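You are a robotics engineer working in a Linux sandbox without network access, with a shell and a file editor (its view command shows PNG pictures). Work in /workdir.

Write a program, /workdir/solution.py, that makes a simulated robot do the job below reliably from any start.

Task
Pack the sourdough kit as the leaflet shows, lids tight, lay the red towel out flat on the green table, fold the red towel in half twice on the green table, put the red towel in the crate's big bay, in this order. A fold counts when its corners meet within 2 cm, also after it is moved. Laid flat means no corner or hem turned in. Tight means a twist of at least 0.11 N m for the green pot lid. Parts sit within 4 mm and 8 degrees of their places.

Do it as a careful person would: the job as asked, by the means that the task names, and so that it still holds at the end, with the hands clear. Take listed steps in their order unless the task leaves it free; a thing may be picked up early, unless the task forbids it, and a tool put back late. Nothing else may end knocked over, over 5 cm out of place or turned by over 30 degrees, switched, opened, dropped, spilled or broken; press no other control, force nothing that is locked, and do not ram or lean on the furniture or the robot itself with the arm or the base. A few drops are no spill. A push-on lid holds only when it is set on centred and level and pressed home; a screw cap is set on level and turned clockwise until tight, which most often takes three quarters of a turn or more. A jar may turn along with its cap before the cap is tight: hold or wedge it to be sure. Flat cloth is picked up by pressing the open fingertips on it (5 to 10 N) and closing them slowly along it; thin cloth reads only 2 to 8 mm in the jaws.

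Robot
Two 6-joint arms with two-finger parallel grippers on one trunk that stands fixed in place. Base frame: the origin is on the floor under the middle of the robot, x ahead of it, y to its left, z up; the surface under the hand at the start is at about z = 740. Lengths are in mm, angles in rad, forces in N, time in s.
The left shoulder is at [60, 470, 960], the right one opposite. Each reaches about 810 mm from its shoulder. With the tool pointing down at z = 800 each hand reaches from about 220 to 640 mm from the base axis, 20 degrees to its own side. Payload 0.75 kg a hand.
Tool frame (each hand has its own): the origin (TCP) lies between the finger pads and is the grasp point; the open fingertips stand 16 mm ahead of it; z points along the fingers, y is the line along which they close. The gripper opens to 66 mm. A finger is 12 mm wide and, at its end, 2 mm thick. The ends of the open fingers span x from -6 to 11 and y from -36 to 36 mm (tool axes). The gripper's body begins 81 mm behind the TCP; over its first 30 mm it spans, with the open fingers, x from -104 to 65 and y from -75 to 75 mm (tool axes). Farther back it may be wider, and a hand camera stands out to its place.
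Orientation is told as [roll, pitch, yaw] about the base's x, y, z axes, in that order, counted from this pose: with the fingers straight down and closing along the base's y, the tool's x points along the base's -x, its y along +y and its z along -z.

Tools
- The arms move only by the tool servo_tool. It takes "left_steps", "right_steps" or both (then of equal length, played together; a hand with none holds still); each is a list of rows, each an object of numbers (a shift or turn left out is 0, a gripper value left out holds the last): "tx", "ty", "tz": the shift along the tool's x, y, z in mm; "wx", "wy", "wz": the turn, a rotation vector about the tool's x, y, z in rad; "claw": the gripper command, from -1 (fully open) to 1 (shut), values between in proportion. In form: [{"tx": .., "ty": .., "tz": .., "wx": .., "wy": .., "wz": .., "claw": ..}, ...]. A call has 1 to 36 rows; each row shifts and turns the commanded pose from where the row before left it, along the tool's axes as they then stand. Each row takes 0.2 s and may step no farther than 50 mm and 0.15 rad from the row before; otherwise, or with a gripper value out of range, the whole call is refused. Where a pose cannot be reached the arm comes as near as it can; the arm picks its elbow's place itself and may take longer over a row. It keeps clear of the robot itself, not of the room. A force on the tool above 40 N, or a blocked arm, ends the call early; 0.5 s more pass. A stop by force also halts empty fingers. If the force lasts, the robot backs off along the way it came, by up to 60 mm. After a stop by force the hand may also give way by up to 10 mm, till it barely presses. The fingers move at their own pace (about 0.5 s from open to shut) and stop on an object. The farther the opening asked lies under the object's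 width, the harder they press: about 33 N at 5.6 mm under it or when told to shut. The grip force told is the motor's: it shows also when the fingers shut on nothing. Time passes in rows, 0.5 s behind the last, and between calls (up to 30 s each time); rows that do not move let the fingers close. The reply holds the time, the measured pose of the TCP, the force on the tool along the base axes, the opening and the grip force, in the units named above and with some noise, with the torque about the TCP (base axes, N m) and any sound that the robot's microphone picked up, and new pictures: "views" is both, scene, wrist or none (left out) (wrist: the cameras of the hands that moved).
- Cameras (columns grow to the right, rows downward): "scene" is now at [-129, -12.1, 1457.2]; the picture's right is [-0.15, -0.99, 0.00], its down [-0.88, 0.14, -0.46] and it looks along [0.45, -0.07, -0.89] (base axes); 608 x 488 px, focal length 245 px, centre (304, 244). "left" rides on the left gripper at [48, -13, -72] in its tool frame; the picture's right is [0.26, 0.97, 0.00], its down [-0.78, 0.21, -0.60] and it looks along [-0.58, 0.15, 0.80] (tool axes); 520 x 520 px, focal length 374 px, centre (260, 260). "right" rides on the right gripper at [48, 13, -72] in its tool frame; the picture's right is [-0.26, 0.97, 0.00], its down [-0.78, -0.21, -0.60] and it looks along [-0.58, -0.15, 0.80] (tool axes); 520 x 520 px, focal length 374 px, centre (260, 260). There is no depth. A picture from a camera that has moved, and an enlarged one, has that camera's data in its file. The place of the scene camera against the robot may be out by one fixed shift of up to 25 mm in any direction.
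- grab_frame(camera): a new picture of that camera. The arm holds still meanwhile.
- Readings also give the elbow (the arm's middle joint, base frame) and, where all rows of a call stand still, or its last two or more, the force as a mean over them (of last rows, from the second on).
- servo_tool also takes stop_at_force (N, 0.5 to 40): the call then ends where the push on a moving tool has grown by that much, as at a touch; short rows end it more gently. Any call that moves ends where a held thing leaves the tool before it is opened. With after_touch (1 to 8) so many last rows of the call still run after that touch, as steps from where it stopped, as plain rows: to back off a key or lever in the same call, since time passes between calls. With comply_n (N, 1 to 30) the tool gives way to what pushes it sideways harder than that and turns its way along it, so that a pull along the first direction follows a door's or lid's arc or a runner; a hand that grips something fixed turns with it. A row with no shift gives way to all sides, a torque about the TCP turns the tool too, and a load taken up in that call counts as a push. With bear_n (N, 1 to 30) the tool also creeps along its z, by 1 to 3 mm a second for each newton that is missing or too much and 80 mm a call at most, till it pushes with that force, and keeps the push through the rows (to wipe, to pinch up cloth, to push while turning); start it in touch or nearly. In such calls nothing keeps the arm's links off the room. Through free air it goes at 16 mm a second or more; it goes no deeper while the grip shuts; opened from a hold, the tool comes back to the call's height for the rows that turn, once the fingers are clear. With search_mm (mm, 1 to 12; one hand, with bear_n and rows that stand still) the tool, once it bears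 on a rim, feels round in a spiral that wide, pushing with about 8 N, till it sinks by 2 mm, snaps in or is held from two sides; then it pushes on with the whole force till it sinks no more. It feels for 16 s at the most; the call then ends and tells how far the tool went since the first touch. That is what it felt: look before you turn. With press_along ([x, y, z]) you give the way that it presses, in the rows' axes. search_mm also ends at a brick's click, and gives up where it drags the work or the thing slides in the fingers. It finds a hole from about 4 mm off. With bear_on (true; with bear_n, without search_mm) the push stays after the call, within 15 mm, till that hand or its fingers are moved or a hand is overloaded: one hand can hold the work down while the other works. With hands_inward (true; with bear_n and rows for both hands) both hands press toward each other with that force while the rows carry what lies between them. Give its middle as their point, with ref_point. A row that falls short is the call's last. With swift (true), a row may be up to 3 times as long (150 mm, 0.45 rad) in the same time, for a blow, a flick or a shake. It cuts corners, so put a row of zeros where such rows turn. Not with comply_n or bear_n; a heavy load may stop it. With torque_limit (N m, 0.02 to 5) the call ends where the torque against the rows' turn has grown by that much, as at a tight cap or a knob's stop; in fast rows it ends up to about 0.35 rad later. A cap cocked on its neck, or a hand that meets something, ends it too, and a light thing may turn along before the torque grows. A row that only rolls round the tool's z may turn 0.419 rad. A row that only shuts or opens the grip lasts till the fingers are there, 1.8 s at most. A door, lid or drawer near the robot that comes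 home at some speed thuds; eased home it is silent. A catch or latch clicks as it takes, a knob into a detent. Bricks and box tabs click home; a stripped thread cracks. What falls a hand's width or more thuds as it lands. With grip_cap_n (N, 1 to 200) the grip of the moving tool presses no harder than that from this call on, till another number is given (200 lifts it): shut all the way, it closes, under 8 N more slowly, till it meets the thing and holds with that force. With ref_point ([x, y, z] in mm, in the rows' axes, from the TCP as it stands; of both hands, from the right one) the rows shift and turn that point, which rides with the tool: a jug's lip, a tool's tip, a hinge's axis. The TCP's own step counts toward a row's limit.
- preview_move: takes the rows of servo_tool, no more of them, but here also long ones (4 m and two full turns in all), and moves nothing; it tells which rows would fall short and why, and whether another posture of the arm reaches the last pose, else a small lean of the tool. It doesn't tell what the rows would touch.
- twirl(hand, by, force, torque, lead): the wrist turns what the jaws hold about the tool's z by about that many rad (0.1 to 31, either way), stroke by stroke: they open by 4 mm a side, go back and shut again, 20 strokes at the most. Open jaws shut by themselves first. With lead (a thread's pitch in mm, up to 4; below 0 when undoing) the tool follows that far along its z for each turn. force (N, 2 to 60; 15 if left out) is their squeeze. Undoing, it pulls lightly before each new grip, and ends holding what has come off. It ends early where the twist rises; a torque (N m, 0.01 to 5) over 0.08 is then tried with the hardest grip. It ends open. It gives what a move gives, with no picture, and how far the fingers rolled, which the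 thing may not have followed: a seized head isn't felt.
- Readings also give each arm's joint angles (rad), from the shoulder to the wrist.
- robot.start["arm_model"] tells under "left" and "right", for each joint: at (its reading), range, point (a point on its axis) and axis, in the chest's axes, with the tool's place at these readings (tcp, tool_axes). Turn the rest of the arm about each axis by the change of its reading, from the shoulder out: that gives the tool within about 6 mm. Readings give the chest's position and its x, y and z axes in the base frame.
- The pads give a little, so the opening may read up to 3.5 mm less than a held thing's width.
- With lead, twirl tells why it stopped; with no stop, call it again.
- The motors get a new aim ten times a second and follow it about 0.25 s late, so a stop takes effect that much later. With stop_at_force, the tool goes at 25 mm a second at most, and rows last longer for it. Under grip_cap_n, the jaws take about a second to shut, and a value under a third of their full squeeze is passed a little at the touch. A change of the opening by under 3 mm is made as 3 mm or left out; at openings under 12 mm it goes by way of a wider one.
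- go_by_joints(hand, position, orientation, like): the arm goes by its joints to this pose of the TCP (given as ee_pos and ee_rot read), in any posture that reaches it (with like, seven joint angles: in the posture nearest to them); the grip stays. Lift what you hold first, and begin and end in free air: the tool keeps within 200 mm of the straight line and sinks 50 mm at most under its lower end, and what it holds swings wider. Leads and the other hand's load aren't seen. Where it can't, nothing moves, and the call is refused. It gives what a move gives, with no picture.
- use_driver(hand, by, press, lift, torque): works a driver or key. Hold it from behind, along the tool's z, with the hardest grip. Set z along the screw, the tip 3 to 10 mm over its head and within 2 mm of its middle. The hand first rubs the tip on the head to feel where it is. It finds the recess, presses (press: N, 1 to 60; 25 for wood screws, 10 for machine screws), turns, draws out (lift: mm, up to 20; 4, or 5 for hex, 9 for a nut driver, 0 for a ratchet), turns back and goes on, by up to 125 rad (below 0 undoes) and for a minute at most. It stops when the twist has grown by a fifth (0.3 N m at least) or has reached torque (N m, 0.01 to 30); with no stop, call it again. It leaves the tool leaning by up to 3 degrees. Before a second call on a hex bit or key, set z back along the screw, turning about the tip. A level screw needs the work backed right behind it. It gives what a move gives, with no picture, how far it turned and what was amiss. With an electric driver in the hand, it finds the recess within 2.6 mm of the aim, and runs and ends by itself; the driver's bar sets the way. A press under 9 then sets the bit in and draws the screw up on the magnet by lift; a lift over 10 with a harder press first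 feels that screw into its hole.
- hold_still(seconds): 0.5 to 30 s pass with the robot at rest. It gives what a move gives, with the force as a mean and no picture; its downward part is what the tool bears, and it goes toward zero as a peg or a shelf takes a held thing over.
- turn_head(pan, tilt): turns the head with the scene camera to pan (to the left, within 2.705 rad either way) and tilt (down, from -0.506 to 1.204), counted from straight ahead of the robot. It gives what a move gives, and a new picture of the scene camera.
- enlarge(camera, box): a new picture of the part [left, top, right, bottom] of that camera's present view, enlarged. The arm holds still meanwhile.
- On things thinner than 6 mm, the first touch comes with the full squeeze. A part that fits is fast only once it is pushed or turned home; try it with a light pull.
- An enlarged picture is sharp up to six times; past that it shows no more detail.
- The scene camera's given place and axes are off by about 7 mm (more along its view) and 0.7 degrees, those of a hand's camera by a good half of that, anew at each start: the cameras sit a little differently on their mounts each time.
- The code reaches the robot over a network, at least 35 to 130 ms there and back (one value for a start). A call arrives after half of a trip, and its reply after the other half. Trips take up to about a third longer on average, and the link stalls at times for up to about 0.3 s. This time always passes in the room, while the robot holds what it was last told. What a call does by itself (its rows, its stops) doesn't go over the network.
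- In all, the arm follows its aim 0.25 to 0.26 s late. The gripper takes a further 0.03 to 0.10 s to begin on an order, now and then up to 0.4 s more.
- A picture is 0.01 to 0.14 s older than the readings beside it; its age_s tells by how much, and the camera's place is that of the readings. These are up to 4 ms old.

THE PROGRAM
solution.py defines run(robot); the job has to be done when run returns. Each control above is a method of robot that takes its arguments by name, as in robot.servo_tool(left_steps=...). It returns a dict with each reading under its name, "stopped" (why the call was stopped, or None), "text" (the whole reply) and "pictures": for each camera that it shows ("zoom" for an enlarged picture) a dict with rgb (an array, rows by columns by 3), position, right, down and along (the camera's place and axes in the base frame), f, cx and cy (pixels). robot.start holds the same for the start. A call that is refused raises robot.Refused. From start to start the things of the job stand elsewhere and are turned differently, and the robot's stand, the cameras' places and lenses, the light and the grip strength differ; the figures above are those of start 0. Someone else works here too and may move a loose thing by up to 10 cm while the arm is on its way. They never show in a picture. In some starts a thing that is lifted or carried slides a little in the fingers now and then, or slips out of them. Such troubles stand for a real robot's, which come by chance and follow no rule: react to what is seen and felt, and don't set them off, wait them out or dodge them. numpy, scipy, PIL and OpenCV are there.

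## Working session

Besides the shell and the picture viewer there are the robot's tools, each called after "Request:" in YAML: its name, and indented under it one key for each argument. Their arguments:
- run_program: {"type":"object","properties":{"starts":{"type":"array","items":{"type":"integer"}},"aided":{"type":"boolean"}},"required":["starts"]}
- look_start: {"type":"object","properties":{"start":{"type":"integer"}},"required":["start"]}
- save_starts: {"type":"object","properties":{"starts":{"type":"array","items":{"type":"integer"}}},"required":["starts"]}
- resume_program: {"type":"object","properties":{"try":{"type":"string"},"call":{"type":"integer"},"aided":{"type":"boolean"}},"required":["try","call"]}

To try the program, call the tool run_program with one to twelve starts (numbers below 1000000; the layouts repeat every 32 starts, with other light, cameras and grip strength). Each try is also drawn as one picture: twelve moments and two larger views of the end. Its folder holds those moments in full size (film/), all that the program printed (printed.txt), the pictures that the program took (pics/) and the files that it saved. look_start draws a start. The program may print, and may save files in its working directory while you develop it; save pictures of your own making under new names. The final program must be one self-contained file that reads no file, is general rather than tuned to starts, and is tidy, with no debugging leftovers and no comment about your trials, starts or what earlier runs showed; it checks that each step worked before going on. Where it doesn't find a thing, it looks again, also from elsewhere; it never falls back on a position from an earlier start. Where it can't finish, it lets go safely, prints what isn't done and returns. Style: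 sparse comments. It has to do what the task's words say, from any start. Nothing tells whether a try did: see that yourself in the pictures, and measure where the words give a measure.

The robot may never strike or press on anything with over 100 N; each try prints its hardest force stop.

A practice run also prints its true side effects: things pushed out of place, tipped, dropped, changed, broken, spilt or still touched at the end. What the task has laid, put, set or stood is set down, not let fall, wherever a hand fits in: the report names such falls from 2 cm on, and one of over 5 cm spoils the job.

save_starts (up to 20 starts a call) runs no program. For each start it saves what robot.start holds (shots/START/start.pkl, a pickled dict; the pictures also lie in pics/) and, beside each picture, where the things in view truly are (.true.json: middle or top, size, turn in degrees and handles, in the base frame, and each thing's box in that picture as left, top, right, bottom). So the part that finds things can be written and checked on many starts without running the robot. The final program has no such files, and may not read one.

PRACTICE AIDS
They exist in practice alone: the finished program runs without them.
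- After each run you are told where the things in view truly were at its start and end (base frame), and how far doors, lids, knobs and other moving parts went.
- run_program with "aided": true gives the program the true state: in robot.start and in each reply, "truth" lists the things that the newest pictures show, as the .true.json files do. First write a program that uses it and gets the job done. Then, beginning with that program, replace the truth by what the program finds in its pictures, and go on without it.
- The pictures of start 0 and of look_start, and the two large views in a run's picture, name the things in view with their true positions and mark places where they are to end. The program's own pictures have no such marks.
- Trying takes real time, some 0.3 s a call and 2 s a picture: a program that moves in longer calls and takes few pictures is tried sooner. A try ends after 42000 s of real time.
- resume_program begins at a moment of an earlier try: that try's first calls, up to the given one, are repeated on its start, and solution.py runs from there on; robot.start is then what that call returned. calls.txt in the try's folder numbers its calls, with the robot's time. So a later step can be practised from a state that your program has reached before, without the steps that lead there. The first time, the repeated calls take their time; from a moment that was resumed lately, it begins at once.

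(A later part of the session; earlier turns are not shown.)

```bash
cd /workdir && cat src/40_rig.py
```

```text
# ---------------------------------------------------------------- the robot

OPEN = 66.0
TIP = np.array([3.4, 0, 15.7])
PAD = np.array([2.6, 0, 11.7])
FIXED = spread(0, 0, 0, 0, 0, 0)
STIFFNESS = np.array([345, 345, 345, 200, 200, 200]) * 1000.0
ROW_KEYS = ('tx', 'ty', 'tz', 'wx', 'wy', 'wz')


class Arm:
    """One arm. Poses are true ones: the errors of its readings are learnt from its camera."""

    def __init__(self, rig, side):
        self.rig, self.side = rig, side
        self.shoulder = np.array(rig.reply['arm_model'][side]['point'][1]) + np.round(rig.reply['chest position'])
        self.sign = np.sign(self.shoulder[1])
        self.errors = np.zeros(18)  # joint zeros, twist of the base, twist of the tool
        self.doubt = np.diag(np.r_[(DEG * np.array([1, .3, .4, 2.5, 2, 2.5])) ** 2,
                                   np.diag(spread(15, 15, 2, .15, .15, .1)), np.diag(spread(.8, .7, .5, .25, .3, .1))])
        self.mount = inverse(self.reading) @ camera_pose(rig.reply['pictures'][side])
        self.slack = np.zeros(6)
        self.command = pose(self.compensated(self.angles)[:3, 3], downward(0))
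        self.bias = np.zeros(6)
        self.aim = self.load = self.hold = None

    @property
    def reading(self):
        R = Rotation.from_euler('xyz', self.rig.reply[self.side + '_ee_rot']).as_matrix()
        return pose(self.rig.reply[self.side + '_ee_pos'], R @ downward(0))

    @property
    def angles(self):
        return backward(self.shoulder, self.reading)

    @property
    def width(self):
        return self.rig.reply[self.side + '_grip_width']

    @property
    def tool(self):
        return self.true(self.angles, self.errors)

    def frames(self, errors):
        return nudged(pose(self.shoulder), errors[6:12]), nudged(pose(), errors[12:])

    def true(self, q, errors):
        base, tool = self.frames(errors)
        return base @ forward(0 * Z, q + errors[:6])[0] @ tool

    def joints(self, T):
        base, tool = self.frames(self.errors)
        return backward(0 * Z, inverse(base) @ T @ inverse(tool)) - self.errors[:6]

    def strain(self, T):
        """0 where the arm reaches the pose with ease, 1 at its limits."""
        w = wrist(T) - self.shoulder - self.errors[6:9]
        if norm(w) > REACH:
            return (norm(w) - REACH) / 40 + 1
        q = self.joints(T)
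        return max(0, (norm(w) - REACH) / 40 + 1, (220 - norm(w[:2])) / 70, (0.55 - q[4]) / 0.33, (q[4] - 1.9) / 0.25,
                   (abs(q[5]) - 2.5) / 0.45, (abs(q[3]) - 2.4) / 0.5)

    def radial(self, point):
        return bearing(point[:2] - self.shoulder[:2])

    def compensated(self, q):
        """The command under which the joints come to rest at q, given their sag and friction."""
        load = weight_moments(q)
        friction = np.array([4.0, 3.6 + 1.15 * abs(load[1]), 7.0, 2.2, 1.8, 5.0])
        return forward(self.shoulder, q + (friction * self.slack - 2.9 * load) / 1000)[0]

    def path(self, goal, speed=210.0, start=None, least=1):
        start = self.tool if start is None else start
        qa, qb = self.joints(start), self.joints(goal)
        a, b = start[:3, 3], goal[:3, 3]
        halfway = self.true((qa + qb) / 2, self.errors)
        turn = norm(gap(start, halfway)[3:]) + norm(gap(halfway, goal)[3:])
        count = int(np.ceil(max(norm(b - a) / (0.2 * speed), turn / 0.11, np.abs(qb - qa).max() / 0.2, least)))
        strides = np.ones(count) if count < 2 else np.r_[0.5, np.ones(count - 1), 0.6, 0.2]
        return [pose(a + s * (b - a), self.true(qa + s * (qb - qa), self.errors)[:3, :3])
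                for s in np.cumsum(strides) / strides.sum()]

    def row(self, command):
        step = gap(pose(), inverse(self.command) @ command)
        step /= max(1, norm(step[:3]) / 49.5, norm(step[3:]) / 0.149)
        self.command = self.command @ nudged(pose(), step)
        return dict(zip(ROW_KEYS, map(float, step)))

    def rows(self, path):
        rows, last = [], self.angles
        for T in path:
            q = self.joints(T)
            self.slack = np.clip(self.slack + (q - last) / 0.004, -1, 1)
            rows.append(self.row(nudged(self.compensated(q), self.bias)))
            last = q
        return rows

    def resync(self):
        self.command, self.bias = self.reading, np.zeros(6)

    def go(self, *goals, **options):
        return self.rig.go(*[{self: goal} for goal in goals], **options)

    def miss(self, goal, point=TIP):
        return carry(self.tool, point) - carry(goal, point)

    def nudge(self, by, point=TIP):
        """A small shift of a point of the tool. The wrist, whose joints stick least, makes most of it."""
        centre = wrist(self.command)
        lever = carry(self.command, point) - centre
        turn = 0.7 * np.cross(lever, by * (1, 1, 0)) / (lever @ lever)
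        command = pose(centre + by - np.cross(turn, lever), spin(turn) @ self.command[:3, :3]) @ pose(LINKS[4])
        self.act([self.row(command)])

    def lower(self, goal, point=TIP, stride=3.0, push=6.0, gate=None):
        """Sinks to the goal in short steered steps, or till the command is ahead by push; returns the height left.

        Down to the height gate it sinks slowly unless it is well centred."""
        lag, miss = 0.0, self.miss(goal, point)
        for _ in range(40):
            if miss[2] < 0.7 or lag > push:
                break
            down = min(stride, miss[2] + 0.5)
            if gate is not None and gate + 1 < miss[2] < gate + 7 and norm(miss[:2]) > 1.0:
                down = 1.2
            self.nudge(np.r_[-0.6 * np.clip(miss[:2], -4, 4), -down], point)
            height, miss = miss[2], self.miss(goal, point)
            lag = max(0.85 * lag + down - (height - miss[2]), 0)
            log('     lower', miss, '%.1f' % lag)  #DBG
        return miss[2]

    def press(self, force, start):
        """Commands the joints past the pose start so that they push straight down."""
        q = self.joints(start)
        yielding = -force * forward(0 * Z, q)[1][2] / STIFFNESS
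        return self.rig.follow({self: self.path(self.true(q + yielding, self.errors), 80, self.aim)}, touching=True)

    def roll(self, angle, step=0.14, **options):
        """Turns the last joint alone."""
        count = int(np.ceil(abs(angle) / step))
        self.command = self.command @ pose(R=spin(angle * Z))
        return self.act([{'wz': float(angle / count)}] * count, **options)

    def grip(self, opening, steps=1, **options):
        claws = 1 - 2 * np.linspace(self.width, opening, steps + 1)[1:] / OPEN
        return self.act([{'claw': float(np.clip(claw, -1, 1))} for claw in claws], **options)

    def check_load(self):
        if self.load and self.width < max(self.load.width - 12, 0.8):
            part, self.load = self.load, None
            raise Trouble(f'the {part.name} slipped out of the fingers')

    def act(self, rows, **options):
        reply = self.rig.call('servo_tool', **{self.side + '_steps': rows}, **options)
        if 'bear_n' in options or reply['stopped']:
            self.resync()
        return reply

    def picture(self):
        """What the hand's camera sees, placed in the tool frame."""
        shot = self.rig.call('grab_frame', camera=self.side)['pictures'][self.side]
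        return View(shot['rgb'], self.mount, shot['f'], (shot['cx'], shot['cy']))

    def find_mount(self, views):
        """Places the camera by the outline of the open fingers, against the brightest of all the backgrounds."""
        view = View(np.max([view.rgb for view in views], 0), self.mount, views[0].f, views[0].centre + 0.5)
        fingers = Fingers(self.width)
        slide(view, fingers, [pose()], np.array(list(itertools.product(range(-12, 13), repeat=3))))
        view.T, fingers.T = inverse(fingers.T) @ view.T, pose()
        align(view, {fingers: FIXED}, (), spread(5, 4, 5, .3, .3, .3), (4, 3, 2, 2), self.mount, any_edge=True)
        log('  mount', self.side, '%.2f' % align(view, {fingers: FIXED}, reaches=(2,), any_edge=True)[0][fingers], tw(gap(self.mount, view.T)))  #DBG
        self.mount = view.T

    def camera_model(self):
        """The camera's pose, and how it changes with the errors."""
        q = self.angles
        T = self.true(q, self.errors) @ self.mount
        return T, np.array([gap(T, self.true(q, self.errors + 1e-5 * e) @ self.mount) for e in np.eye(18)]).T * 1e5


class Rig:
    """The robot: both arms and the scene camera."""

    def __init__(self, robot):
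        self.robot, self.reply = robot, robot.start
        self.left, self.right = Arm(self, 'left'), Arm(self, 'right')
        self.arms = self.left, self.right
        self.head, self.sounds = None, ''

    def call(self, name, **arguments):
        reply = getattr(self.robot, name)(**arguments)
        record(name, arguments, reply)  #DBG
        self.sounds += str(reply.get('heard', ''))
        if 'left_ee_pos' in reply:
            self.reply = reply
        return reply

    def follow(self, paths, rest=0, touching=False, **options):
        """Plays the paths together; tells whether they ran to their end."""
        count = max(map(len, paths.values())) + rest
        for arm, path in paths.items():
            arm.aim = path[-1]
        rows = {arm: arm.rows(path + path[-1:] * (count - len(path))) for arm, path in paths.items()}
        for at in range(0, count, 36):
            reply = self.call('servo_tool', **{arm.side + '_steps': rows[arm][at:at + 36] for arm in paths},
                              **options)
            if reply['stopped'] or any('out of reach' in key for key in reply):
                for arm in paths:
                    arm.resync()
                return False
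        if not touching:
            for arm in paths:
                arm.bias = gap(arm.compensated(arm.angles), arm.command)
        return True

    def go(self, *legs, speed=210.0, **options):
        """Moves the arms in step through the legs, each of which gives a pose for every arm that moves."""
        paths = {arm: [arm.tool] for arm in legs[0]}
        for leg in legs:
            count = max(len(arm.path(goal, speed, paths[arm][-1])) for arm, goal in leg.items())
            for arm, goal in leg.items():
                paths[arm] += arm.path(goal, speed, paths[arm][-1], max(count - 2, 1))
        return self.follow({arm: path[1:] for arm, path in paths.items()}, **options)

    def park(self, arms=None):
        paths = {}
        for arm in arms or self.arms:
            goal = pose([290, arm.sign * 620, 1000], downward(0))
            if norm(gap(arm.tool, goal)[:3]) > 40:
                raised = shifted(arm.tool, max(900 - arm.tool[2, 3], 0) * Z)
                paths[arm] = arm.path(raised) + arm.path(goal, start=raised)
        if paths:
            self.follow(paths)

    def face(self, pan, tilt):
        self.call('turn_head', pan=pan, tilt=tilt)
        self.call('hold_still', seconds=0.5)
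        shot = self.call('grab_frame', camera='scene')['pictures']['scene']
        self.head = View(shot['rgb'], camera_pose(shot), shot['f'], (shot['cx'], shot['cy']))

    def overview(self, points, f):
        """An enlarged scene picture of focal length f, tiled so as to cover the points."""
        size = self.head.size
        pixels = np.clip(self.head.project(points), 0, size)
        tile = size * self.head.f / f
        counts = np.minimum(np.ceil(np.ptp(pixels, axis=0) / tile - 0.02), size // tile).astype(int)
        corner = np.clip((pixels.min(0) + pixels.max(0) - counts * tile) / 2, 0, size - counts * tile)
        shots = [[self.call('enlarge', camera='scene', box=np.r_[corner + tile * (i, j), corner + tile * (i + 1, j + 1)]
                            .tolist())['pictures']['zoom'] for i in range(counts[0])] for j in range(counts[1])]
        shot = shots[0][0]
        return View(np.vstack([np.hstack([shot['rgb'] for shot in row]) for row in shots]),
                    self.head.T, shot['f'], (shot['cx'], shot['cy']))
```

```bash
cd /workdir && cat src/50_scene.py src/55_plan.py
```

```text
# ---------------------------------------------------------------- what is on the table

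POTS = (('green', 52, 62), ('yellow', 47, 56), ('purple', 42, 50), ('blue', 37, 44))
CELL = 4.0
GRID = np.stack(np.meshgrid(np.arange(140, 1080, CELL), np.arange(-920, 800, CELL), TABLE, indexing='ij'), -1)[:, :, 0]
STILL = spread(.4, .4, 0, 0, 0, .1)
LOOSE = spread(12, 12, 0, 0, 0, 8)


def disk(radius):
    return cv2.getStructuringElement(cv2.MORPH_ELLIPSE, (2 * radius + 1,) * 2)


def morph(mask, operation, radius):
    return cv2.morphologyEx(np.uint8(mask), operation, disk(radius)) > 0


def cells(points):
    return np.clip(np.rint((points[..., :2] - GRID[0, 0, :2]) / CELL), 0, np.array(GRID.shape[:2]) - 1).astype(np.int32)


def footprint(points):
    hull = cv2.convexHull(cells(points)[:, ::-1].copy())
    return cv2.fillConvexPoly(np.zeros(GRID.shape[:2], np.float32), hull, 1.0)


class Scene:
    """The things on the table, as last seen."""

    def __init__(self, rig):
        self.rig = rig
        self.table, self.crate = Table(), Crate()
        self.pots, self.lids = [], []
        for (tint, width, height), (x, y, _) in zip(POTS, Crate.HOLES):
            r = width / 2
            self.pots.append(Thing(tint + ' pot', tint, [drum(r + .1, .4, height - 14), drum(r - 2.6, 20, height - 1.3)],
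                                   [((0, 0, height), r - 4.6)], pose([x, y, Crate.FLOOR])))
            self.lids.append(Thing(tint + ' lid', tint, [drum(r + .85, 0, 14.5)],
                                   seat=pose([x, y, Crate.FLOOR + height - 11])))
        self.brush = Thing('brush', 'wood', [drum(18.3, .4, 22), drum(19, 22, 31.5), drum(12.5, 42, 53.5)],
                           seat=pose([*Crate.HOLES[4][:2], Crate.FLOOR]))
        self.scraper = Thing('scraper', 'white', [block((-40, -2, 0), (40, 2, 60))],
                             seat=pose(Crate.SLOT + Crate.FLOOR * Z))
        self.rest = Thing('scraper rest', 'wood', [block((-40, -20, 0), (40, 20, 6)), block((-36, -7, 6), (36, 7, 18))])
        self.rest.width = 14
        self.parts = [self.scraper, self.brush] + self.pots + self.lids
        self.packed = []
        self.towel = self.leaflet = None

    @property
    def known(self):
        return [thing for thing in [self.crate, self.rest] + self.parts if thing.T is not None]

    def on_table(self, points, margin=0.0):
        return (np.abs(carry(inverse(self.table.T), points)[..., :2]) < self.table.solids[0][1][:2] - margin).all(-1)

    def overview(self):
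        low, high, _ = self.table.solids[0]
        corners = [[x, y, z] for x, z in ((low[0] - 15, 0), (high[0], 45)) for y in (low[1] - 20, high[1] + 20)]
        return self.rig.overview(carry(self.table.T, corners), 1080)

    def find_table(self):
        """Finds the table and the crate, and from their edges the scene camera's true pose."""
        self.rig.face(0.0, 0.85)
        head = self.rig.head
        patches = blobs(morph(sample(head.tint('table'), head.project(GRID)) > 0.5, cv2.MORPH_OPEN, 3), 10000)
        if not patches:
            raise Trouble('the green table is not in view')
        low, high = np.percentile(GRID[patches[0]], (0.5, 99.5), axis=0)
        self.table.T = standing([high[0] - 345, (low[1] + high[1]) / 2])
        view = self.overview()
        doubt, free = spread(1, 1, 20, 1.5, 1.5, 1.5), spread(80, 80, 0, 0, 0, 0)
        align(view, {self.table: free}, (), doubt, (40, 30, 20, 10, 6, 3), head.T)
        self.find_crate(view)
        align(view, {self.table: free, self.crate: LOOSE}, [self.crate], doubt, (4, 2, 2), head.T)
        head.T = view.T
        return view

    def best_place(self, view, thing, guesses, reach=24):
        """Tries the guessed poses and leaves the thing at the best; returns how well it fits there."""
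        options = []
        others = self.known
        for thing.T in guesses:
            score, shift = match(view, [(thing.tint, trace(view, thing, others))], reach)
            middle = thing.middle
            options.append((score, shifted(thing.T, view.onto(view.project(middle) + shift, middle[2]) - middle)))
        fits = []
        for score, thing.T in sorted(options, key=lambda option: -option[0])[:3]:
            found = align(view, {thing: LOOSE}, others)[0][thing]
            fits.append(((score + found) / 2, thing.T))
        score, thing.T = max(fits, key=first, default=(0, None))
        return score

    def find_crate(self, view):
        warm = (np.abs(view.chroma - np.float32([.28, -.42])) < (.21, .32)).all(2).astype(np.float32)
        plan = (sample(warm, view.project(GRID + 18 * Z)) > 0.5) & self.on_table(GRID)
        guesses = []
        for patch in blobs(morph(ndimage.binary_fill_holes(plan), cv2.MORPH_OPEN, 4), 2000)[:1]:
            centre, (a, b), angle = cv2.minAreaRect(np.float32(GRID[patch][:, :2]))
            guesses = [standing(centre, (angle + 90 * (a > b) + half + more) * DEG)
                       for half in (0, 180) for more in (-4, -2, 0, 2, 4)]
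        if self.crate.T is not None:
            guesses.append(self.crate.T)
        if self.best_place(view, self.crate, guesses) < 0.35:
            raise Trouble('the crate is not in view')
        self.follow_crate()

    def follow_crate(self):
        for part in self.packed:
            part.T = self.crate.T @ part.seat

    def find_part(self, view, part):
        marked = morph(view.tint(part.tint) > 0.5, cv2.MORPH_OPEN, 1)
        stats, centres = cv2.connectedComponentsWithStats(np.uint8(marked))[2:]
        z = TABLE + 6 * (part is self.scraper)
        spots = view.onto(centres[(stats[:, 4] > 120) & (stats[:, 4] < 15000)], z + part.height / 2)
        yaws = np.arange(0, 180, 15) * DEG if part is self.scraper else (0,)
        part.T = None
        score = self.best_place(view, part, [standing(spot, yaw, z) for spot in spots[self.on_table(spots)] for yaw in yaws])
        log('  find', part.name, round(score, 2))  #DBG
        if score < 0.35:
            part.T = None

    def find_clutter(self, view):
        """Estimates the heights of the towel and of the leaflet, which leans away from its foot."""
        inside = self.on_table(GRID, 12)
        self.towel = np.zeros(GRID.shape[:2], np.float32)
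        red = (sample(view.tint('red'), view.project(GRID + 12 * Z)) > 0.5) & inside
        for patch in blobs(morph(red, cv2.MORPH_CLOSE, 4), 300):
            self.towel[patch] = np.minimum(15 + 1.5 * CELL * ndimage.distance_transform_edt(patch), 60)[patch]
        self.leaflet = np.zeros_like(self.towel)
        white = (sample(view.tint('white'), view.project(GRID)) > 0.5) & inside
        for patch in blobs(morph(morph(white, cv2.MORPH_CLOSE, 1), cv2.MORPH_OPEN, 2), 1200):
            behind = np.cumsum(footprint(GRID[patch]), axis=0) * CELL
            self.leaflet = np.maximum(self.leaflet, np.minimum(2.8 * behind, 280), dtype=np.float32)

    def survey(self):
        """Looks at the whole table with the arms out of the way."""
        self.rig.park()
        if self.table.T is None:
            view = self.find_table()
        else:
            view = self.overview()
            self.find_crate(view)
        wanted = [part for part in self.pots + [self.scraper, self.brush] + self.lids
                  if part not in self.packed and all(arm.load is not part for arm in self.rig.arms)]
        for part in wanted:
            part.T = None
        for part in wanted:
            self.find_part(view, part)
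            if part is self.scraper and part.T is not None:
                self.rest.T = shifted(part.T, -6 * Z)
        align(view, {thing: LOOSE for thing in self.known if thing in wanted + [self.rest]}, self.known)
        self.find_clutter(view)
        show('survey', view, self.known + [self.table], self.known)  #DBG
        return view

    def sight(self, arm, target=None, view=None):
        """Looks through the hand's camera: places what it holds and the target, and learns the arm's errors.

        Returns the share of each thing's outline that was seen."""
        view = view or arm.picture()
        view.T = arm.mount
        Fingers(arm.width).mask(view)
        held = self.check_hold(arm, view) if arm.load and arm.load.is_round else 0
        expected, slopes = arm.camera_model()
        doubt = slopes @ arm.doubt @ slopes.T + spread(.3, .3, .3, .08, .08, .08)
        others = self.known
        marks = [thing for thing in others if all(a.load is not thing for a in self.rig.arms)]
        view.T, reaches = expected, (6, 4, 2.5, 2)
        if np.trace(doubt[3:, 3:]) > (0.8 * DEG) ** 2 or np.trace(doubt[:3, :3]) > 4 ** 2:
            aim(view, marks, others, 88, range(-9, 10, 3))
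            aim(view, marks, others, 16, range(-2, 3))
            reaches = (20, 14, 10, 8) + reaches
        elif target is not None:
            self.best_place(view, target, [target.T], 30)
        loose = {thing: LOOSE if thing is target else spread(1.5, 1.5, 1, 1, 1, .1) if thing in self.packed else STILL
                 for thing in marks}
        found, left = align(view, {**loose, self.table: spread(.4, .4, .3, 0, 0, .03)}, others, doubt, reaches, expected)
        change = gap(expected, view.T)
        if max(found.values()) > 0.6 and change @ np.linalg.solve(doubt, change) < 40:
            gain = arm.doubt @ slopes.T @ np.linalg.inv(doubt)
            arm.errors += gain @ change
            arm.doubt -= gain @ (doubt - left) @ gain.T
            arm.doubt[6:9, 6:9] += 0.02 * np.eye(3)
        log('  sight', arm.side, tw(change), 'chi %.1f' % (change @ np.linalg.solve(doubt, change)), 'held %.2f' % held, {t.name: round(float(f), 1) for t, f in found.items() if f > 0 or t is target})  #DBG
        if arm.load:
            arm.load.T, found[arm.load] = arm.tool @ arm.hold, held
        if target is not None:
            seen = arm.tool @ arm.mount @ inverse(view.T) @ target.T
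            target.T = shifted(target.T, (seen[:3, 3] - target.foot) * (1, 1, 0))
        show(arm.side, view, others + [self.table], others)  #DBG
        self.follow_crate()
        return found

    def check_hold(self, arm, view):
        """Finds how a round part sits in the fingers, where it may have slid or pivoted."""
        part = arm.load
        pivoted = [pose(PAD, spin(angle * DEG * Y)) @ pose(-PAD) @ arm.hold for angle in range(-18, 19, 3)]
        slide(view, part, pivoted, np.array([[x, 0, z] for x in range(-8, 9) for z in range(-8, 11)]))
        found = align(view, {part: spread(2, 1, 2, 2, 3, 1)}, reaches=(7, 5, 3, 2, 2), any_edge=True)[0][part]
        log('  hold', part.name, '%.2f' % found, tw(gap(arm.hold, part.T)))  #DBG
        show('hold', view, [part])  #DBG
        if found > 0.6:
            arm.hold = part.T
        part.T = arm.tool @ arm.hold
        return found

    def follow_moved_crate(self):
        """Finds the crate again near its last place, while an arm may hide some of it."""
        guesses = [self.crate.T @ pose(R=spin(angle * DEG * Z)) for angle in range(-30, 31, 3)]
        if self.best_place(self.overview(), self.crate, guesses, 120) < 0.3:
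            raise Trouble('the crate is not in view')
        self.follow_crate()

    def check_blade(self, arm):
        """Finds from the scene camera how the scraper sits in the fingers."""
        part = arm.load
        part.T = arm.tool @ arm.hold
        view = self.rig.overview(part.middle + [[-20, -20, -20], [20, 20, 20]], 1400)
        axes = np.kron(np.eye(2), part.T[:3, :3])
        found = align(view, {part: axes @ spread(6, .3, 6, .1, 8, .1) @ axes.T}, reaches=(20, 14, 9, 6, 4, 2.5))[0][part]
        log('  blade', '%.2f' % found, tw(gap(arm.hold, inverse(arm.tool) @ part.T)))  #DBG
        show('blade', view, [part])  #DBG
        if found > 0.35:
            arm.hold = inverse(arm.tool) @ part.T
        part.T = arm.tool @ arm.hold
        truth(part)  #DBG

    def calibrate(self):
        """Shows each hand's camera the things on its side from several poses."""
        parts = np.mean([part.foot for part in self.parts if part.T is not None], 0)
        marks = {self.rig.left: parts, self.rig.right: carry(self.crate.T, -80 * Y)}
        stations = []
        for turn, lean, back, z in ((0, 0, 150, 1010), (-60, 0, 120, 930), (0, 28, 190, 920), (60, 0, 120, 930)):
            goals = {}
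            for arm, mark in marks.items():
                yaw = arm.radial(mark) + turn * DEG
                spot = (mark - back * heading(yaw) - arm.shoulder)[:2]
                spot = arm.shoulder[:2] + unit(spot) * np.clip(norm(spot), 240 + 3 * lean, 430)
                goals[arm] = pose([*spot, z], downward(bearing(mark[:2] - spot + 40 * heading(yaw)[:2]), lean * DEG))
            self.rig.go(goals, rest=2)
            stations.append((self.rig.reply, {arm: arm.picture() for arm in marks}))
        for arm in marks:
            arm.find_mount([views[arm] for _, views in stations])
        for self.rig.reply, views in stations:
            for arm, view in views.items():
                self.sight(arm, view=view)
# ---------------------------------------------------------------- keeping clear

PLATE = 200, 833  # front edge and top of the plate that bears the arms
BODY = np.array([[x, y, -81.0] for x in np.linspace(-104, 65, 13) for y in np.linspace(-75, 75, 11)]
                + [[65, y, z] for z in np.linspace(-72, -150, 6) for y in np.linspace(-45, 45, 7)])


def hand_points(opening):
    fingers = [[x, side * (opening / 2 + y), TIP[2] - d] for d in range(0, 97, 8) for side in (-1, 1)
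               for x in np.linspace(-3 - .353 * d, 10 + .196 * d, 3 + d // 30) for y in (.095 * d, 2 + .445 * d)]
    return np.vstack([fingers, BODY])


class Relief:
    """How high things stand on the table, widened by margins of -1 to 4 cells."""

    def __init__(self, scene, *without):
        heights = TABLE + np.maximum(scene.towel * ('towel' not in without), scene.leaflet)
        heights[GRID[..., 0] < PLATE[0]] = PLATE[1]
        for thing in scene.known:
            if thing not in without:
                for corners in thing.corners():
                    corners = carry(thing.T, corners)
                    heights = np.maximum(heights, footprint(corners) * np.float32(corners[:, 2].max()))
        self.heights = heights
        self.maps = np.array([cv2.erode(heights, disk(1))] + [cv2.dilate(heights, disk(margin)) for margin in range(5)])

    def depths(self, points):
        """How deep the points reach into the relief, for each margin."""
        i, j = cells(points).T
        return (self.maps[:, i, j] - points[:, 2]).max(1)

    def cost(self, arm, T, points):
        """How awkward and how tight the pose is; about 40 at the limit of what can be done."""
        strain = max(arm.strain(T), arm.strain(shifted(T, 80 * Z)))
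        if strain > 1:
            return np.inf
        depths, q = self.depths(carry(T, points)), arm.joints(T)
        return (np.inf if depths[0] > 0 else
                np.clip(depths[1:], 0, 8) @ (6, 2, 1, .5, .3) + 40 * strain ** 3 + 2 * abs(q[3]) + 1.5 * q[5] ** 2)

    def best_pose(self, arm, place, hold, opening, turns=24):
        """The cost and the tool pose of the best way to have a thing, held so, at that place."""
        points, best = hand_points(opening), (np.inf, None)
        for turn in range(turns):
            T = place @ pose(R=spin(2 * np.pi * turn / turns * Z)) @ inverse(hold)
            if abs(T[2, 1]) < 0.15:
                best = min(best, (self.cost(arm, T, points), T), key=first)
        return best

    def travel(self, arm, goal, rest=2):
        """Up, across over everything and down to the goal."""
        points = hand_points(arm.width)
        if arm.load:
            points = np.vstack([points] + [carry(arm.hold, corners) for corners in arm.load.corners()])
        for _ in range(3):
            start = arm.tool
            top = max(T[2, 3] + self.depths(carry(T, points))[-1] for T in [start] + arm.path(goal, 60)) + 15
            if not arm.load and norm(arm.miss(goal)[:2]) > 40:
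                top = max(top, TABLE + 95)
            arm.go(*[shifted(T, (top - T[2, 3]) * Z) for T in (start, goal) if T[2, 3] < top], goal, rest=rest)
            arm.check_load()
            if norm(arm.miss(goal)) < 12:
                return
        raise Trouble(f'the {arm.side} arm is held up')
```

```bash
cd /workdir && cat src/60_kit.py
```

```text
# ---------------------------------------------------------------- packing the kit

HALF_TURN = pose(R=spin(np.pi * Z))
CRATE_CORNERS = np.array([[-126, -195, 0], [126, -195, 0], [126, 195, 0], [-126, 195, 0.0]])
LEANS = np.array([0, 10, 20, 27, 34, 40, 46]) * DEG
HOLE_DEPTH = Crate.DECK - Crate.FLOOR


def holding(part, lean):
    """The pose of a round part in the tool frame when it is held at that lean."""
    height = 7 + 2 * np.sin(abs(lean)) if part.height < 20 else max(part.height - 20, 27.5)
    R = downward(0, lean)
    return inverse(pose(height * Z - R @ PAD, R))


def holding_blade(lean):
    """The same for the scraper, held by one end; below 0 the hand's camera is on top."""
    R = downward(np.pi * (lean < 0), lean * DEG)
    return inverse(pose([-28, 0, 46] - R @ PAD, R))


def dragged(C, point, by):
    """Where a crate at C comes to when it is dragged a short way by a point of it."""
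    centre = carry(C, -30 * Y)
    lever = np.cross(Z, carry(C, point) - centre) / 160
    shift = np.linalg.solve(np.eye(3) + np.outer(lever, lever), by)
    return pose(centre + shift, spin(lever @ shift / 160 * Z)) @ pose(-centre) @ C


class Packer:
    def __init__(self, rig, scene):
        self.rig, self.scene = rig, scene

    def seat(self, part):
        return self.scene.crate.T @ part.seat

    def relief(self, part):
        """What is in the way of the hand that moves this part."""
        return Relief(self.scene, part, *[pot for pot, lid in zip(self.scene.pots, self.scene.lids) if lid is part])

    def transfer(self, relief, arm, part, source, target):
        """The cost and the hold of the arm's best way to take the part from one place to the other."""
        best, leans = (np.inf, None), LEANS
        if target[2, 3] > TABLE + 1:
            leans = LEANS[:1] if part is self.scene.lids[0] else LEANS[:4]
        for lean in leans:
            hold, cost = holding(part, lean), 40 * lean
            for place, opening in ((target, part.width + 10), (source, part.width + 22)):
                if cost < best[0]:
                    cost += relief.best_pose(arm, place, hold, min(opening, OPEN))[0]
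            best = min(best, (cost, hold), key=first)
        return best

    def free_spots(self, relief, room, count=40):
        """Free places on the table, those first that both arms reach best."""
        free = (relief.heights < TABLE + 1) & self.scene.on_table(GRID, 10)
        space = ndimage.distance_transform_edt(free)[::4, ::4] * CELL
        spots, space = GRID[::4, ::4][space > room], space[space > room]
        beyond = [np.maximum(norm((spots - arm.shoulder)[:, :2], axis=1) - 570, 0) for arm in self.rig.arms]
        spots = spots[np.argsort(beyond[0] + 1.3 * beyond[1] - 2 * np.minimum(space, room + 25))]
        for _ in range(count):
            if len(spots):
                yield standing(spots[0])
                spots = spots[norm(spots - spots[0], axis=1) > 30]

    def next_hop(self, part):
        """The arm, the hold and the place (None for its seat) of the part's next move."""
        relief, right = self.relief(part), self.rig.right
        cost, hold = self.transfer(relief, right, part, part.T, self.seat(part))
        options = [(cost, right, hold, None)]
        for spot in self.free_spots(relief, part.radius + 14):
            if len(options) > 10 or cost < 45:
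                break
            onward = self.transfer(relief, right, part, spot, self.seat(part))[0]
            if onward == np.inf:
                onward = norm((spot[:3, 3] - right.shoulder)[:2]) - 400
                if onward > norm((part.foot - right.shoulder)[:2]) - 440:
                    continue
            for arm in self.rig.arms:
                effort, hold = self.transfer(relief, arm, part, part.T, spot)
                if hold is not None and norm(spot[:3, 3] - part.foot) > 30:
                    options.append((35 + effort + onward, arm, hold, spot))
        cost, arm, hold, spot = min(options, key=first)
        if hold is None:
            raise Trouble(f'no hand can take the {part.name}')
        log('hop', part.name, part.foot, arm.side, 'lean %.0f' % (180 - tilt(hold) / DEG), 'to', spot if spot is None else spot[:3, 3], 'cost %.0f' % cost)  #DBG
        return arm, hold, spot

    def take(self, arm, part, hold):
        is_blade = part is self.scene.scraper
        opening = min(part.width + 22, OPEN)
        self.rig.park([other for other in self.rig.arms if other is not arm])
        for _ in range(3):
            before = part.T
            T = Relief(self.scene, part).best_pose(arm, part.T, hold, opening, 2 if is_blade else 24)[1]
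            if T is None:
                raise Trouble(f'the {part.name} cannot be reached')
            rise = part.top + 14 - carry(T, TIP)[2]
            arm.grip(opening)
            Relief(self.scene).travel(arm, shifted(T, rise * Z))
            if self.scene.sight(arm, part)[part] < 0.2:
                raise Trouble(f'the {part.name} is no longer where it was')
            T = part.T @ inverse(before) @ T if is_blade else shifted(T, part.foot - before[:3, 3])
            if norm(part.foot - before[:3, 3]) < 7:
                break
        else:
            raise Trouble(f'the {part.name} keeps moving')
        truth(part)  #DBG
        arm.go(shifted(T, (rise - 6) * Z), shifted(T, 14 * Z), speed=70)
        if arm.lower(T, stride=5, push=8) > 5:
            raise Trouble(f'the fingers do not pass the {part.name}')
        if arm.miss(T)[2] < -2.5:
            arm.go(T, speed=20, rest=1)
        log('taking', part.name, arm.miss(T))  #DBG
        self.clasp(arm, part)
        arm.go(shifted(T, 18 * Z), speed=50)
        arm.check_load()

    def clasp(self, arm, part):
        hold = inverse(arm.tool) @ part.T
        arm.grip(part.width + 9)
        arm.grip(0, 3)
        log('took', part.name, arm.width)  #DBG
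        if not max(part.width - 6, 1) < arm.width < part.width + 3:
            raise Trouble(f'the fingers missed the {part.name}')
        if part is self.scene.scraper:
            across = hold[:3, 1]
            hold = pose(R=spin(np.cross(across, np.sign(across[1]) * Y))) @ hold
        hold[1, 3] = 0
        arm.load, arm.hold = part, hold

    def release(self, arm, away=40 * Z):
        if arm.load:
            arm.load.T = arm.tool @ arm.hold
        arm.load = None
        arm.grip(min(arm.width + 11, OPEN), 2)
        arm.go(shifted(arm.tool, away), speed=120)

    def put_down(self, arm, spot):
        part = arm.load
        relief = Relief(self.scene, part)
        T = relief.best_pose(arm, spot, arm.hold, part.width + 8)[1]
        if T is None:
            raise Trouble(f'no room to set the {part.name} down')
        relief.travel(arm, shifted(T, 16 * Z))
        self.scene.sight(arm)
        T = upright(T @ arm.hold, spot[:3, 3]) @ inverse(arm.hold)
        arm.go(shifted(T, 7 * Z), speed=50)
        arm.lower(shifted(T, -2 * Z), arm.hold[:3, 3], stride=4, push=5)
        log('put', part.name, arm.miss(T))  #DBG
        self.release(arm)
        truth(part)  #DBG
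        part.T = standing(part.foot)

    def over_seat(self, arm, height):
        """Brings the held part over its seat and looks at both; returns the tool pose that seats it."""
        part, crate = arm.load, self.scene.crate
        for _ in range(4):
            relief, before = self.relief(part), crate.T
            T = relief.best_pose(arm, self.seat(part), arm.hold, part.width + 8, 2 if part is self.scene.scraper else 24)[1]
            if T is None:
                raise Trouble(f'the seat of the {part.name} cannot be reached')
            if norm(arm.miss(T)[:2]) < 15:
                arm.go(shifted(arm.tool, (height - arm.miss(T)[2]) * Z), shifted(T, height * Z), speed=70, rest=2)
                arm.check_load()
            else:
                Relief(self.scene, part).travel(arm, shifted(T, height * Z))
            if self.scene.sight(arm, crate)[crate] < 0.5:
                self.scene.follow_moved_crate()
            elif norm(self.seat(part)[:3, 3] - carry(before, part.seat[:3, 3])) < 8:
                truth(part)  #DBG
                return crate.T @ inverse(before) @ T
        raise Trouble('the crate keeps moving')

    def insert(self, arm):
        """Lowers the held pot, brush or lid into its seat."""
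        part = arm.load
        depth = 11 if part in self.scene.lids else HOLE_DEPTH
        for attempt in range(6):
            T = self.over_seat(arm, depth + 22)
            T = upright(T @ arm.hold, self.seat(part)[:3, 3]) @ inverse(arm.hold)
            goal = shifted(T, 1.1 * (attempt > 1) * heading(2.5 * attempt) - 2 * Z)
            arm.go(shifted(goal, (depth + 15) * Z), speed=50)
            left = arm.lower(goal, arm.hold[:3, 3], push=5.5, gate=depth + 2) - 2
            log('inserted', part.name, attempt, '%.1f' % left)  #DBG
            seated(self, part)  #DBG
            arm.check_load()
            if left < depth - 4:
                return
        raise Trouble(f'the {part.name} does not go into its seat')

    def push(self, arm, forces):
        """Presses down ever harder till a lid snaps on; tells whether it did."""
        start = arm.aim = arm.tool
        for force in forces:
            if 'snap' in self.rig.sounds or not arm.press(force, start):
                break
            log('  press', force, arm.miss(start), self.rig.reply['right_ft_force'])  #DBG
            if arm.miss(start)[2] < -5:
                break
        arm.press(0, arm.tool)
        return 'snap' in self.rig.sounds

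    def press_lid(self, arm):
        """Presses the lid home, first as it is held, then with the shut fingertips."""
        part = arm.load
        snapped = self.push(arm, (8, 14, 20))
        seated(self, part)  #DBG
        self.release(arm, 32 * Z)
        if not snapped:
            arm.grip(0)
            T = shifted(arm.tool, carry(self.seat(part), part.height * Z) - carry(arm.tool, TIP))
            arm.go(shifted(T, 12 * Z), speed=50)
            arm.lower(T, push=4)
            snapped = self.push(arm, (14, 20, 25, 30, 34))
            seated(self, part)  #DBG
            arm.go(shifted(T, 40 * Z), speed=120)
        if not snapped:
            raise Trouble(f'the {part.name} does not snap on')

    def screw_lid(self, arm):
        """Turns the lid on, bearing down so that the pot stays put."""
        part = arm.load
        for stroke in range(3):
            start = arm.aim = arm.tool
            arm.press(12 + 3 * stroke, start)
            tight = False
            while arm.angles[5] < 2.3 and not tight:
                r = arm.roll(0.42)
                t = DBG['truth']  #DBG
                log('  turn %.2f' % arm.angles[5], arm.miss(start, 0 * Z), r['right_ft_force'], r['right_ft_torque'][2], '%.0f' % (1000 * (backward(arm.shoulder, arm.command) - arm.angles)[5]), [(t[n]['yaw'], t[n]['foot_top_z'][0], t[n]['tilt']) for n in ('green pot lid', 'starter pot') if n in t])  #DBG
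                tight = abs(r['right_ft_torque'][2]) > 0.5
            arm.aim = arm.tool
            arm.press(0, arm.tool)
            if tight or stroke == 2:
                break
            arm.grip(OPEN)
            T = upright(arm.tool @ arm.hold, self.seat(part)[:3, 3] + 2 * Z) @ inverse(arm.hold)
            arm.go(shifted(arm.tool, 20 * Z), speed=80)
            arm.roll(-2.6 - arm.angles[5], 0.35)
            T = downward(bearing(-arm.tool[:3, 0]))
            T = pose(self.seat(part)[:3, 3] + 9 * Z - T @ (1, 0, PAD[2]), T)
            arm.go(shifted(T, 14 * Z), speed=60)
            arm.lower(T, stride=4)
            log('  regrasp', arm.miss(T))  #DBG
            arm.grip(0, 3)
        seated(self, part)  #DBG
        self.release(arm)

    def blade_hold(self, arm, place):
        relief = Relief(self.scene, self.scene.scraper)
        return min(((relief.best_pose(arm, place, hold, 26, 2)[0], hold) for hold in map(holding_blade, (43, -38))), key=first)

    def pass_scraper(self):
        """The left hand takes the scraper by one end and passes it to the right."""
        scene, left, right = self.scene, self.rig.left, self.rig.right
        part = scene.scraper
        relief = Relief(scene, part)
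        holds = self.blade_hold(left, part.T)[1], self.blade_hold(right, self.seat(part))[1]
        self.take(left, part, holds[0])
        place = standing((390, 0), np.pi / 2, TABLE)
        place[2, 3] += max(relief.depths(carry(place, next(part.corners())))[-1] + 25, 80)
        relief.travel(left, min((place @ turn @ inverse(left.hold) for turn in (pose(), HALF_TURN)), key=lambda T: T[1, 2]))
        scene.check_blade(left)
        T = max((part.T @ turn @ inverse(holds[1]) for turn in (pose(), HALF_TURN)), key=lambda T: T[1, 2])
        right.grip(34)
        relief.travel(right, T @ pose(-70 * Z))
        left.check_load()
        right.go(T @ pose(-25 * Z), speed=70)
        right.go(T, speed=40, rest=1)
        log('handover', right.miss(T))  #DBG
        part.T = left.tool @ left.hold
        self.clasp(right, part)
        self.release(left, -70 * left.tool[:3, 2])
        scene.check_blade(right)
        self.rig.park([left])

    def slot_in(self, arm):
        """Sets the scraper into the slot at a slant, the corner under the fingers first."""
        part = arm.load
        for aside in (0, 0, 1, -1, 0, 1.8, -1.8, .5, -.5, 0):
            self.over_seat(arm, HOLE_DEPTH + 30)
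            self.scene.check_blade(arm)
            seat = self.seat(part)
            T = (seat if seat[:3, 0] @ part.T[:3, 0] > 0 else seat @ HALF_TURN) @ inverse(arm.hold)
            ahead = unit(T[:3, 2] * (1, 1, 0))
            across = np.cross(ahead, Z)
            corner = seat[:3, 3] - 40 * ahead
            point = carry(inverse(T), corner)
            slanted = pose(corner, spin(9 * DEG * across) @ T[:3, :3]) @ pose(-point)
            goal = shifted(slanted, 3 * ahead + aside * across + (HOLE_DEPTH - 5) * Z)
            arm.go(shifted(goal, 20 * Z), speed=50)
            left = arm.lower(goal, point, gate=5)
            log('corner', aside, '%.1f' % left)  #DBG
            if left < 2 and arm.lower(shifted(slanted, 1.5 * Z), point) < 3:
                arm.go(shifted(T, 2 * Z), speed=20, touching=True)
                return
            seated(self, part)  #DBG
        raise Trouble('the scraper does not go into its slot')

    def reach_gap(self, C):
        """How far the holes of a crate at C lie outside the right arm's easy reach."""
        holes = norm((carry(C, [(x, y, 0) for x, y, _ in Crate.HOLES]) - self.rig.right.shoulder)[:, :2], axis=1)
        return max(holes[0] - 555, holes.max() - 580, 290 - holes.min(), 0)

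    def shortfall(self, C):
        """The same, and how nearly the slot points at the shoulder, which would leave the wrist straight."""
        askew = abs(C[:3, 1] @ heading(self.rig.right.radial(carry(C, Crate.SLOT))))
        return self.reach_gap(C) + 120 * max(0.55 - askew, 0) * (self.scene.scraper not in self.scene.packed)

    def crate_is_handy(self):
        scraper = self.scene.scraper
        return self.reach_gap(self.scene.crate.T) < 12 and (
            scraper in self.scene.packed or self.blade_hold(self.rig.right, self.seat(scraper))[0] < 32)

    def plan_drag(self, shortfall, overhang):
        """The tool poses of the drag by a wall that best makes up the crate's shortfall."""
        scene, arm = self.scene, self.rig.right
        relief, whole = Relief(scene, scene.crate, *scene.packed), Relief(scene, scene.crate)
        rim = np.vstack([line(a, b, Z, 10)[:, 0] for a, b in zip(CRATE_CORNERS, np.roll(CRATE_CORNERS, 1, 0))])
        walls = [(x, 192.5, 0) for x in (-85, -40, 0, 40, 85)] + [(x, y, 90) for x in (-123.5, 123.5) for y in (-30, 20, 90, 155)]
        room = max(relief.depths(carry(scene.crate.T, rim) + Z)[1], 0)
        options = []
        for (x, y, yaw), half in itertools.product(walls, (0, 180)):
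            grasp = pose((x, y, 26), downward((yaw + half) * DEG)) @ pose(-PAD)
            effort = whole.cost(arm, scene.crate.T @ grasp, hand_points(34))
            for way in map(heading, np.arange(0, 360, 20) * DEG) if effort < np.inf else ():
                C, path = scene.crate.T, [scene.crate.T @ grasp]
                for distance in range(15, 230, 15):
                    C = dragged(C, (x, y, 0), 15 * way)
                    path = path + [C @ grasp]
                    if (not scene.on_table(carry(C, CRATE_CORNERS), (-12, -overhang)).all() or arm.strain(path[-1]) > 0.8
                            or relief.depths(carry(C, rim) + Z)[1] > room):
                        break
                    pushed = way @ unit(carry(C, -30 * Y) - path[-1][:3, 3])
                    options.append((effort / 2 + distance * (1.3 + 0.3 * pushed) + 6 * shortfall(dragged(C, (x, y, 0), -12 * way)), path))
        if not options:
            raise Trouble('the crate cannot be drawn nearer')
        return min(options, key=first)[1]

    def drag_crate(self, shortfall, overhang=12):
        scene, arm, crate = self.scene, self.rig.right, self.scene.crate
        path, before = self.plan_drag(shortfall, overhang), crate.T
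        log('drag', path[0][:3, 3], tw(gap(path[0], path[-1])), shortfall(crate.T), shortfall(path[-1] @ inverse(path[0]) @ crate.T), 'crate to', (path[-1] @ inverse(path[0]) @ crate.T)[:3, 3])  #DBG
        arm.grip(34)
        Relief(scene).travel(arm, shifted(path[0], 40 * Z))
        if scene.sight(arm, crate)[crate] < 0.3 or norm(crate.foot - before[:3, 3]) > 10:
            raise Trouble('the crate is no longer where it was')
        path = [crate.T @ inverse(before) @ T for T in path]
        arm.go(shifted(path[0], 12 * Z), speed=70)
        if arm.lower(path[0], stride=5, push=8) > 6:
            raise Trouble('the fingers do not pass the wall of the crate')
        arm.grip(0, 3)
        self.rig.follow({arm: path + [shifted(path[-1], (path[-1] - path[-2])[:3, 3] / 3)]}, touching=True)
        log('drawn', arm.miss(path[-1]), arm.width, self.rig.reply['right_ft_force'])  #DBG
        arm.go(arm.tool, touching=True)
        arm.grip(20)
        self.release(arm)

    def advance(self, part):
        """Takes the part to its seat, by way of the table where one hand cannot do it."""
        arm = self.rig.right
        if part is self.scene.scraper:
            self.pass_scraper()
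            self.slot_in(arm)
        else:
            for _ in range(4):
                arm, hold, spot = self.next_hop(part)
                self.take(arm, part, hold)
                if spot is None:
                    break
                self.put_down(arm, spot)
            else:
                raise Trouble(f'the {part.name} cannot be brought to its seat')
            self.rig.sounds = ''
            self.insert(arm)
        if part is self.scene.lids[0]:
            self.screw_lid(arm)
        elif part in self.scene.lids:
            self.press_lid(arm)
        else:
            self.release(arm)
        log('DONE', part.name)  #DBG
        seated(self, part)  #DBG
        self.scene.packed.append(part)
        self.scene.follow_crate()

    def let_go(self):
        """Sets down whatever the hands hold, and lifts them clear."""
        for arm in self.rig.arms:
            if arm.load:
                relief = Relief(self.scene, arm.load)
                spots = [(relief.best_pose(arm, spot, arm.hold, arm.load.width + 8)[0], spot)
                         for spot in self.free_spots(relief, arm.load.radius + 14)]
                with contextlib.suppress(Trouble, ValueError):
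                    self.put_down(arm, min(spots, key=first)[1])
            if arm.load or arm.tool[2, 3] < 860:
                self.release(arm)

    def pack(self):
        scene, drags = self.scene, 0
        for _ in range(len(scene.parts) + 20):
            try:
                waiting = [part for part in scene.parts if part not in scene.packed]
                if not waiting:
                    return
                if drags < 5 and not self.crate_is_handy():
                    drags += 1
                    self.drag_crate(self.shortfall)
                elif waiting[0].T is None:
                    raise Trouble(f'the {waiting[0].name} is not in view')
                else:
                    self.advance(waiting[0])
            except Trouble as trouble:
                log('TROUBLE', trouble)  #DBG
                truth(waiting[0], True)  #DBG
                self.let_go()
            scene.survey()
            truth(scene.crate)  #DBG
```

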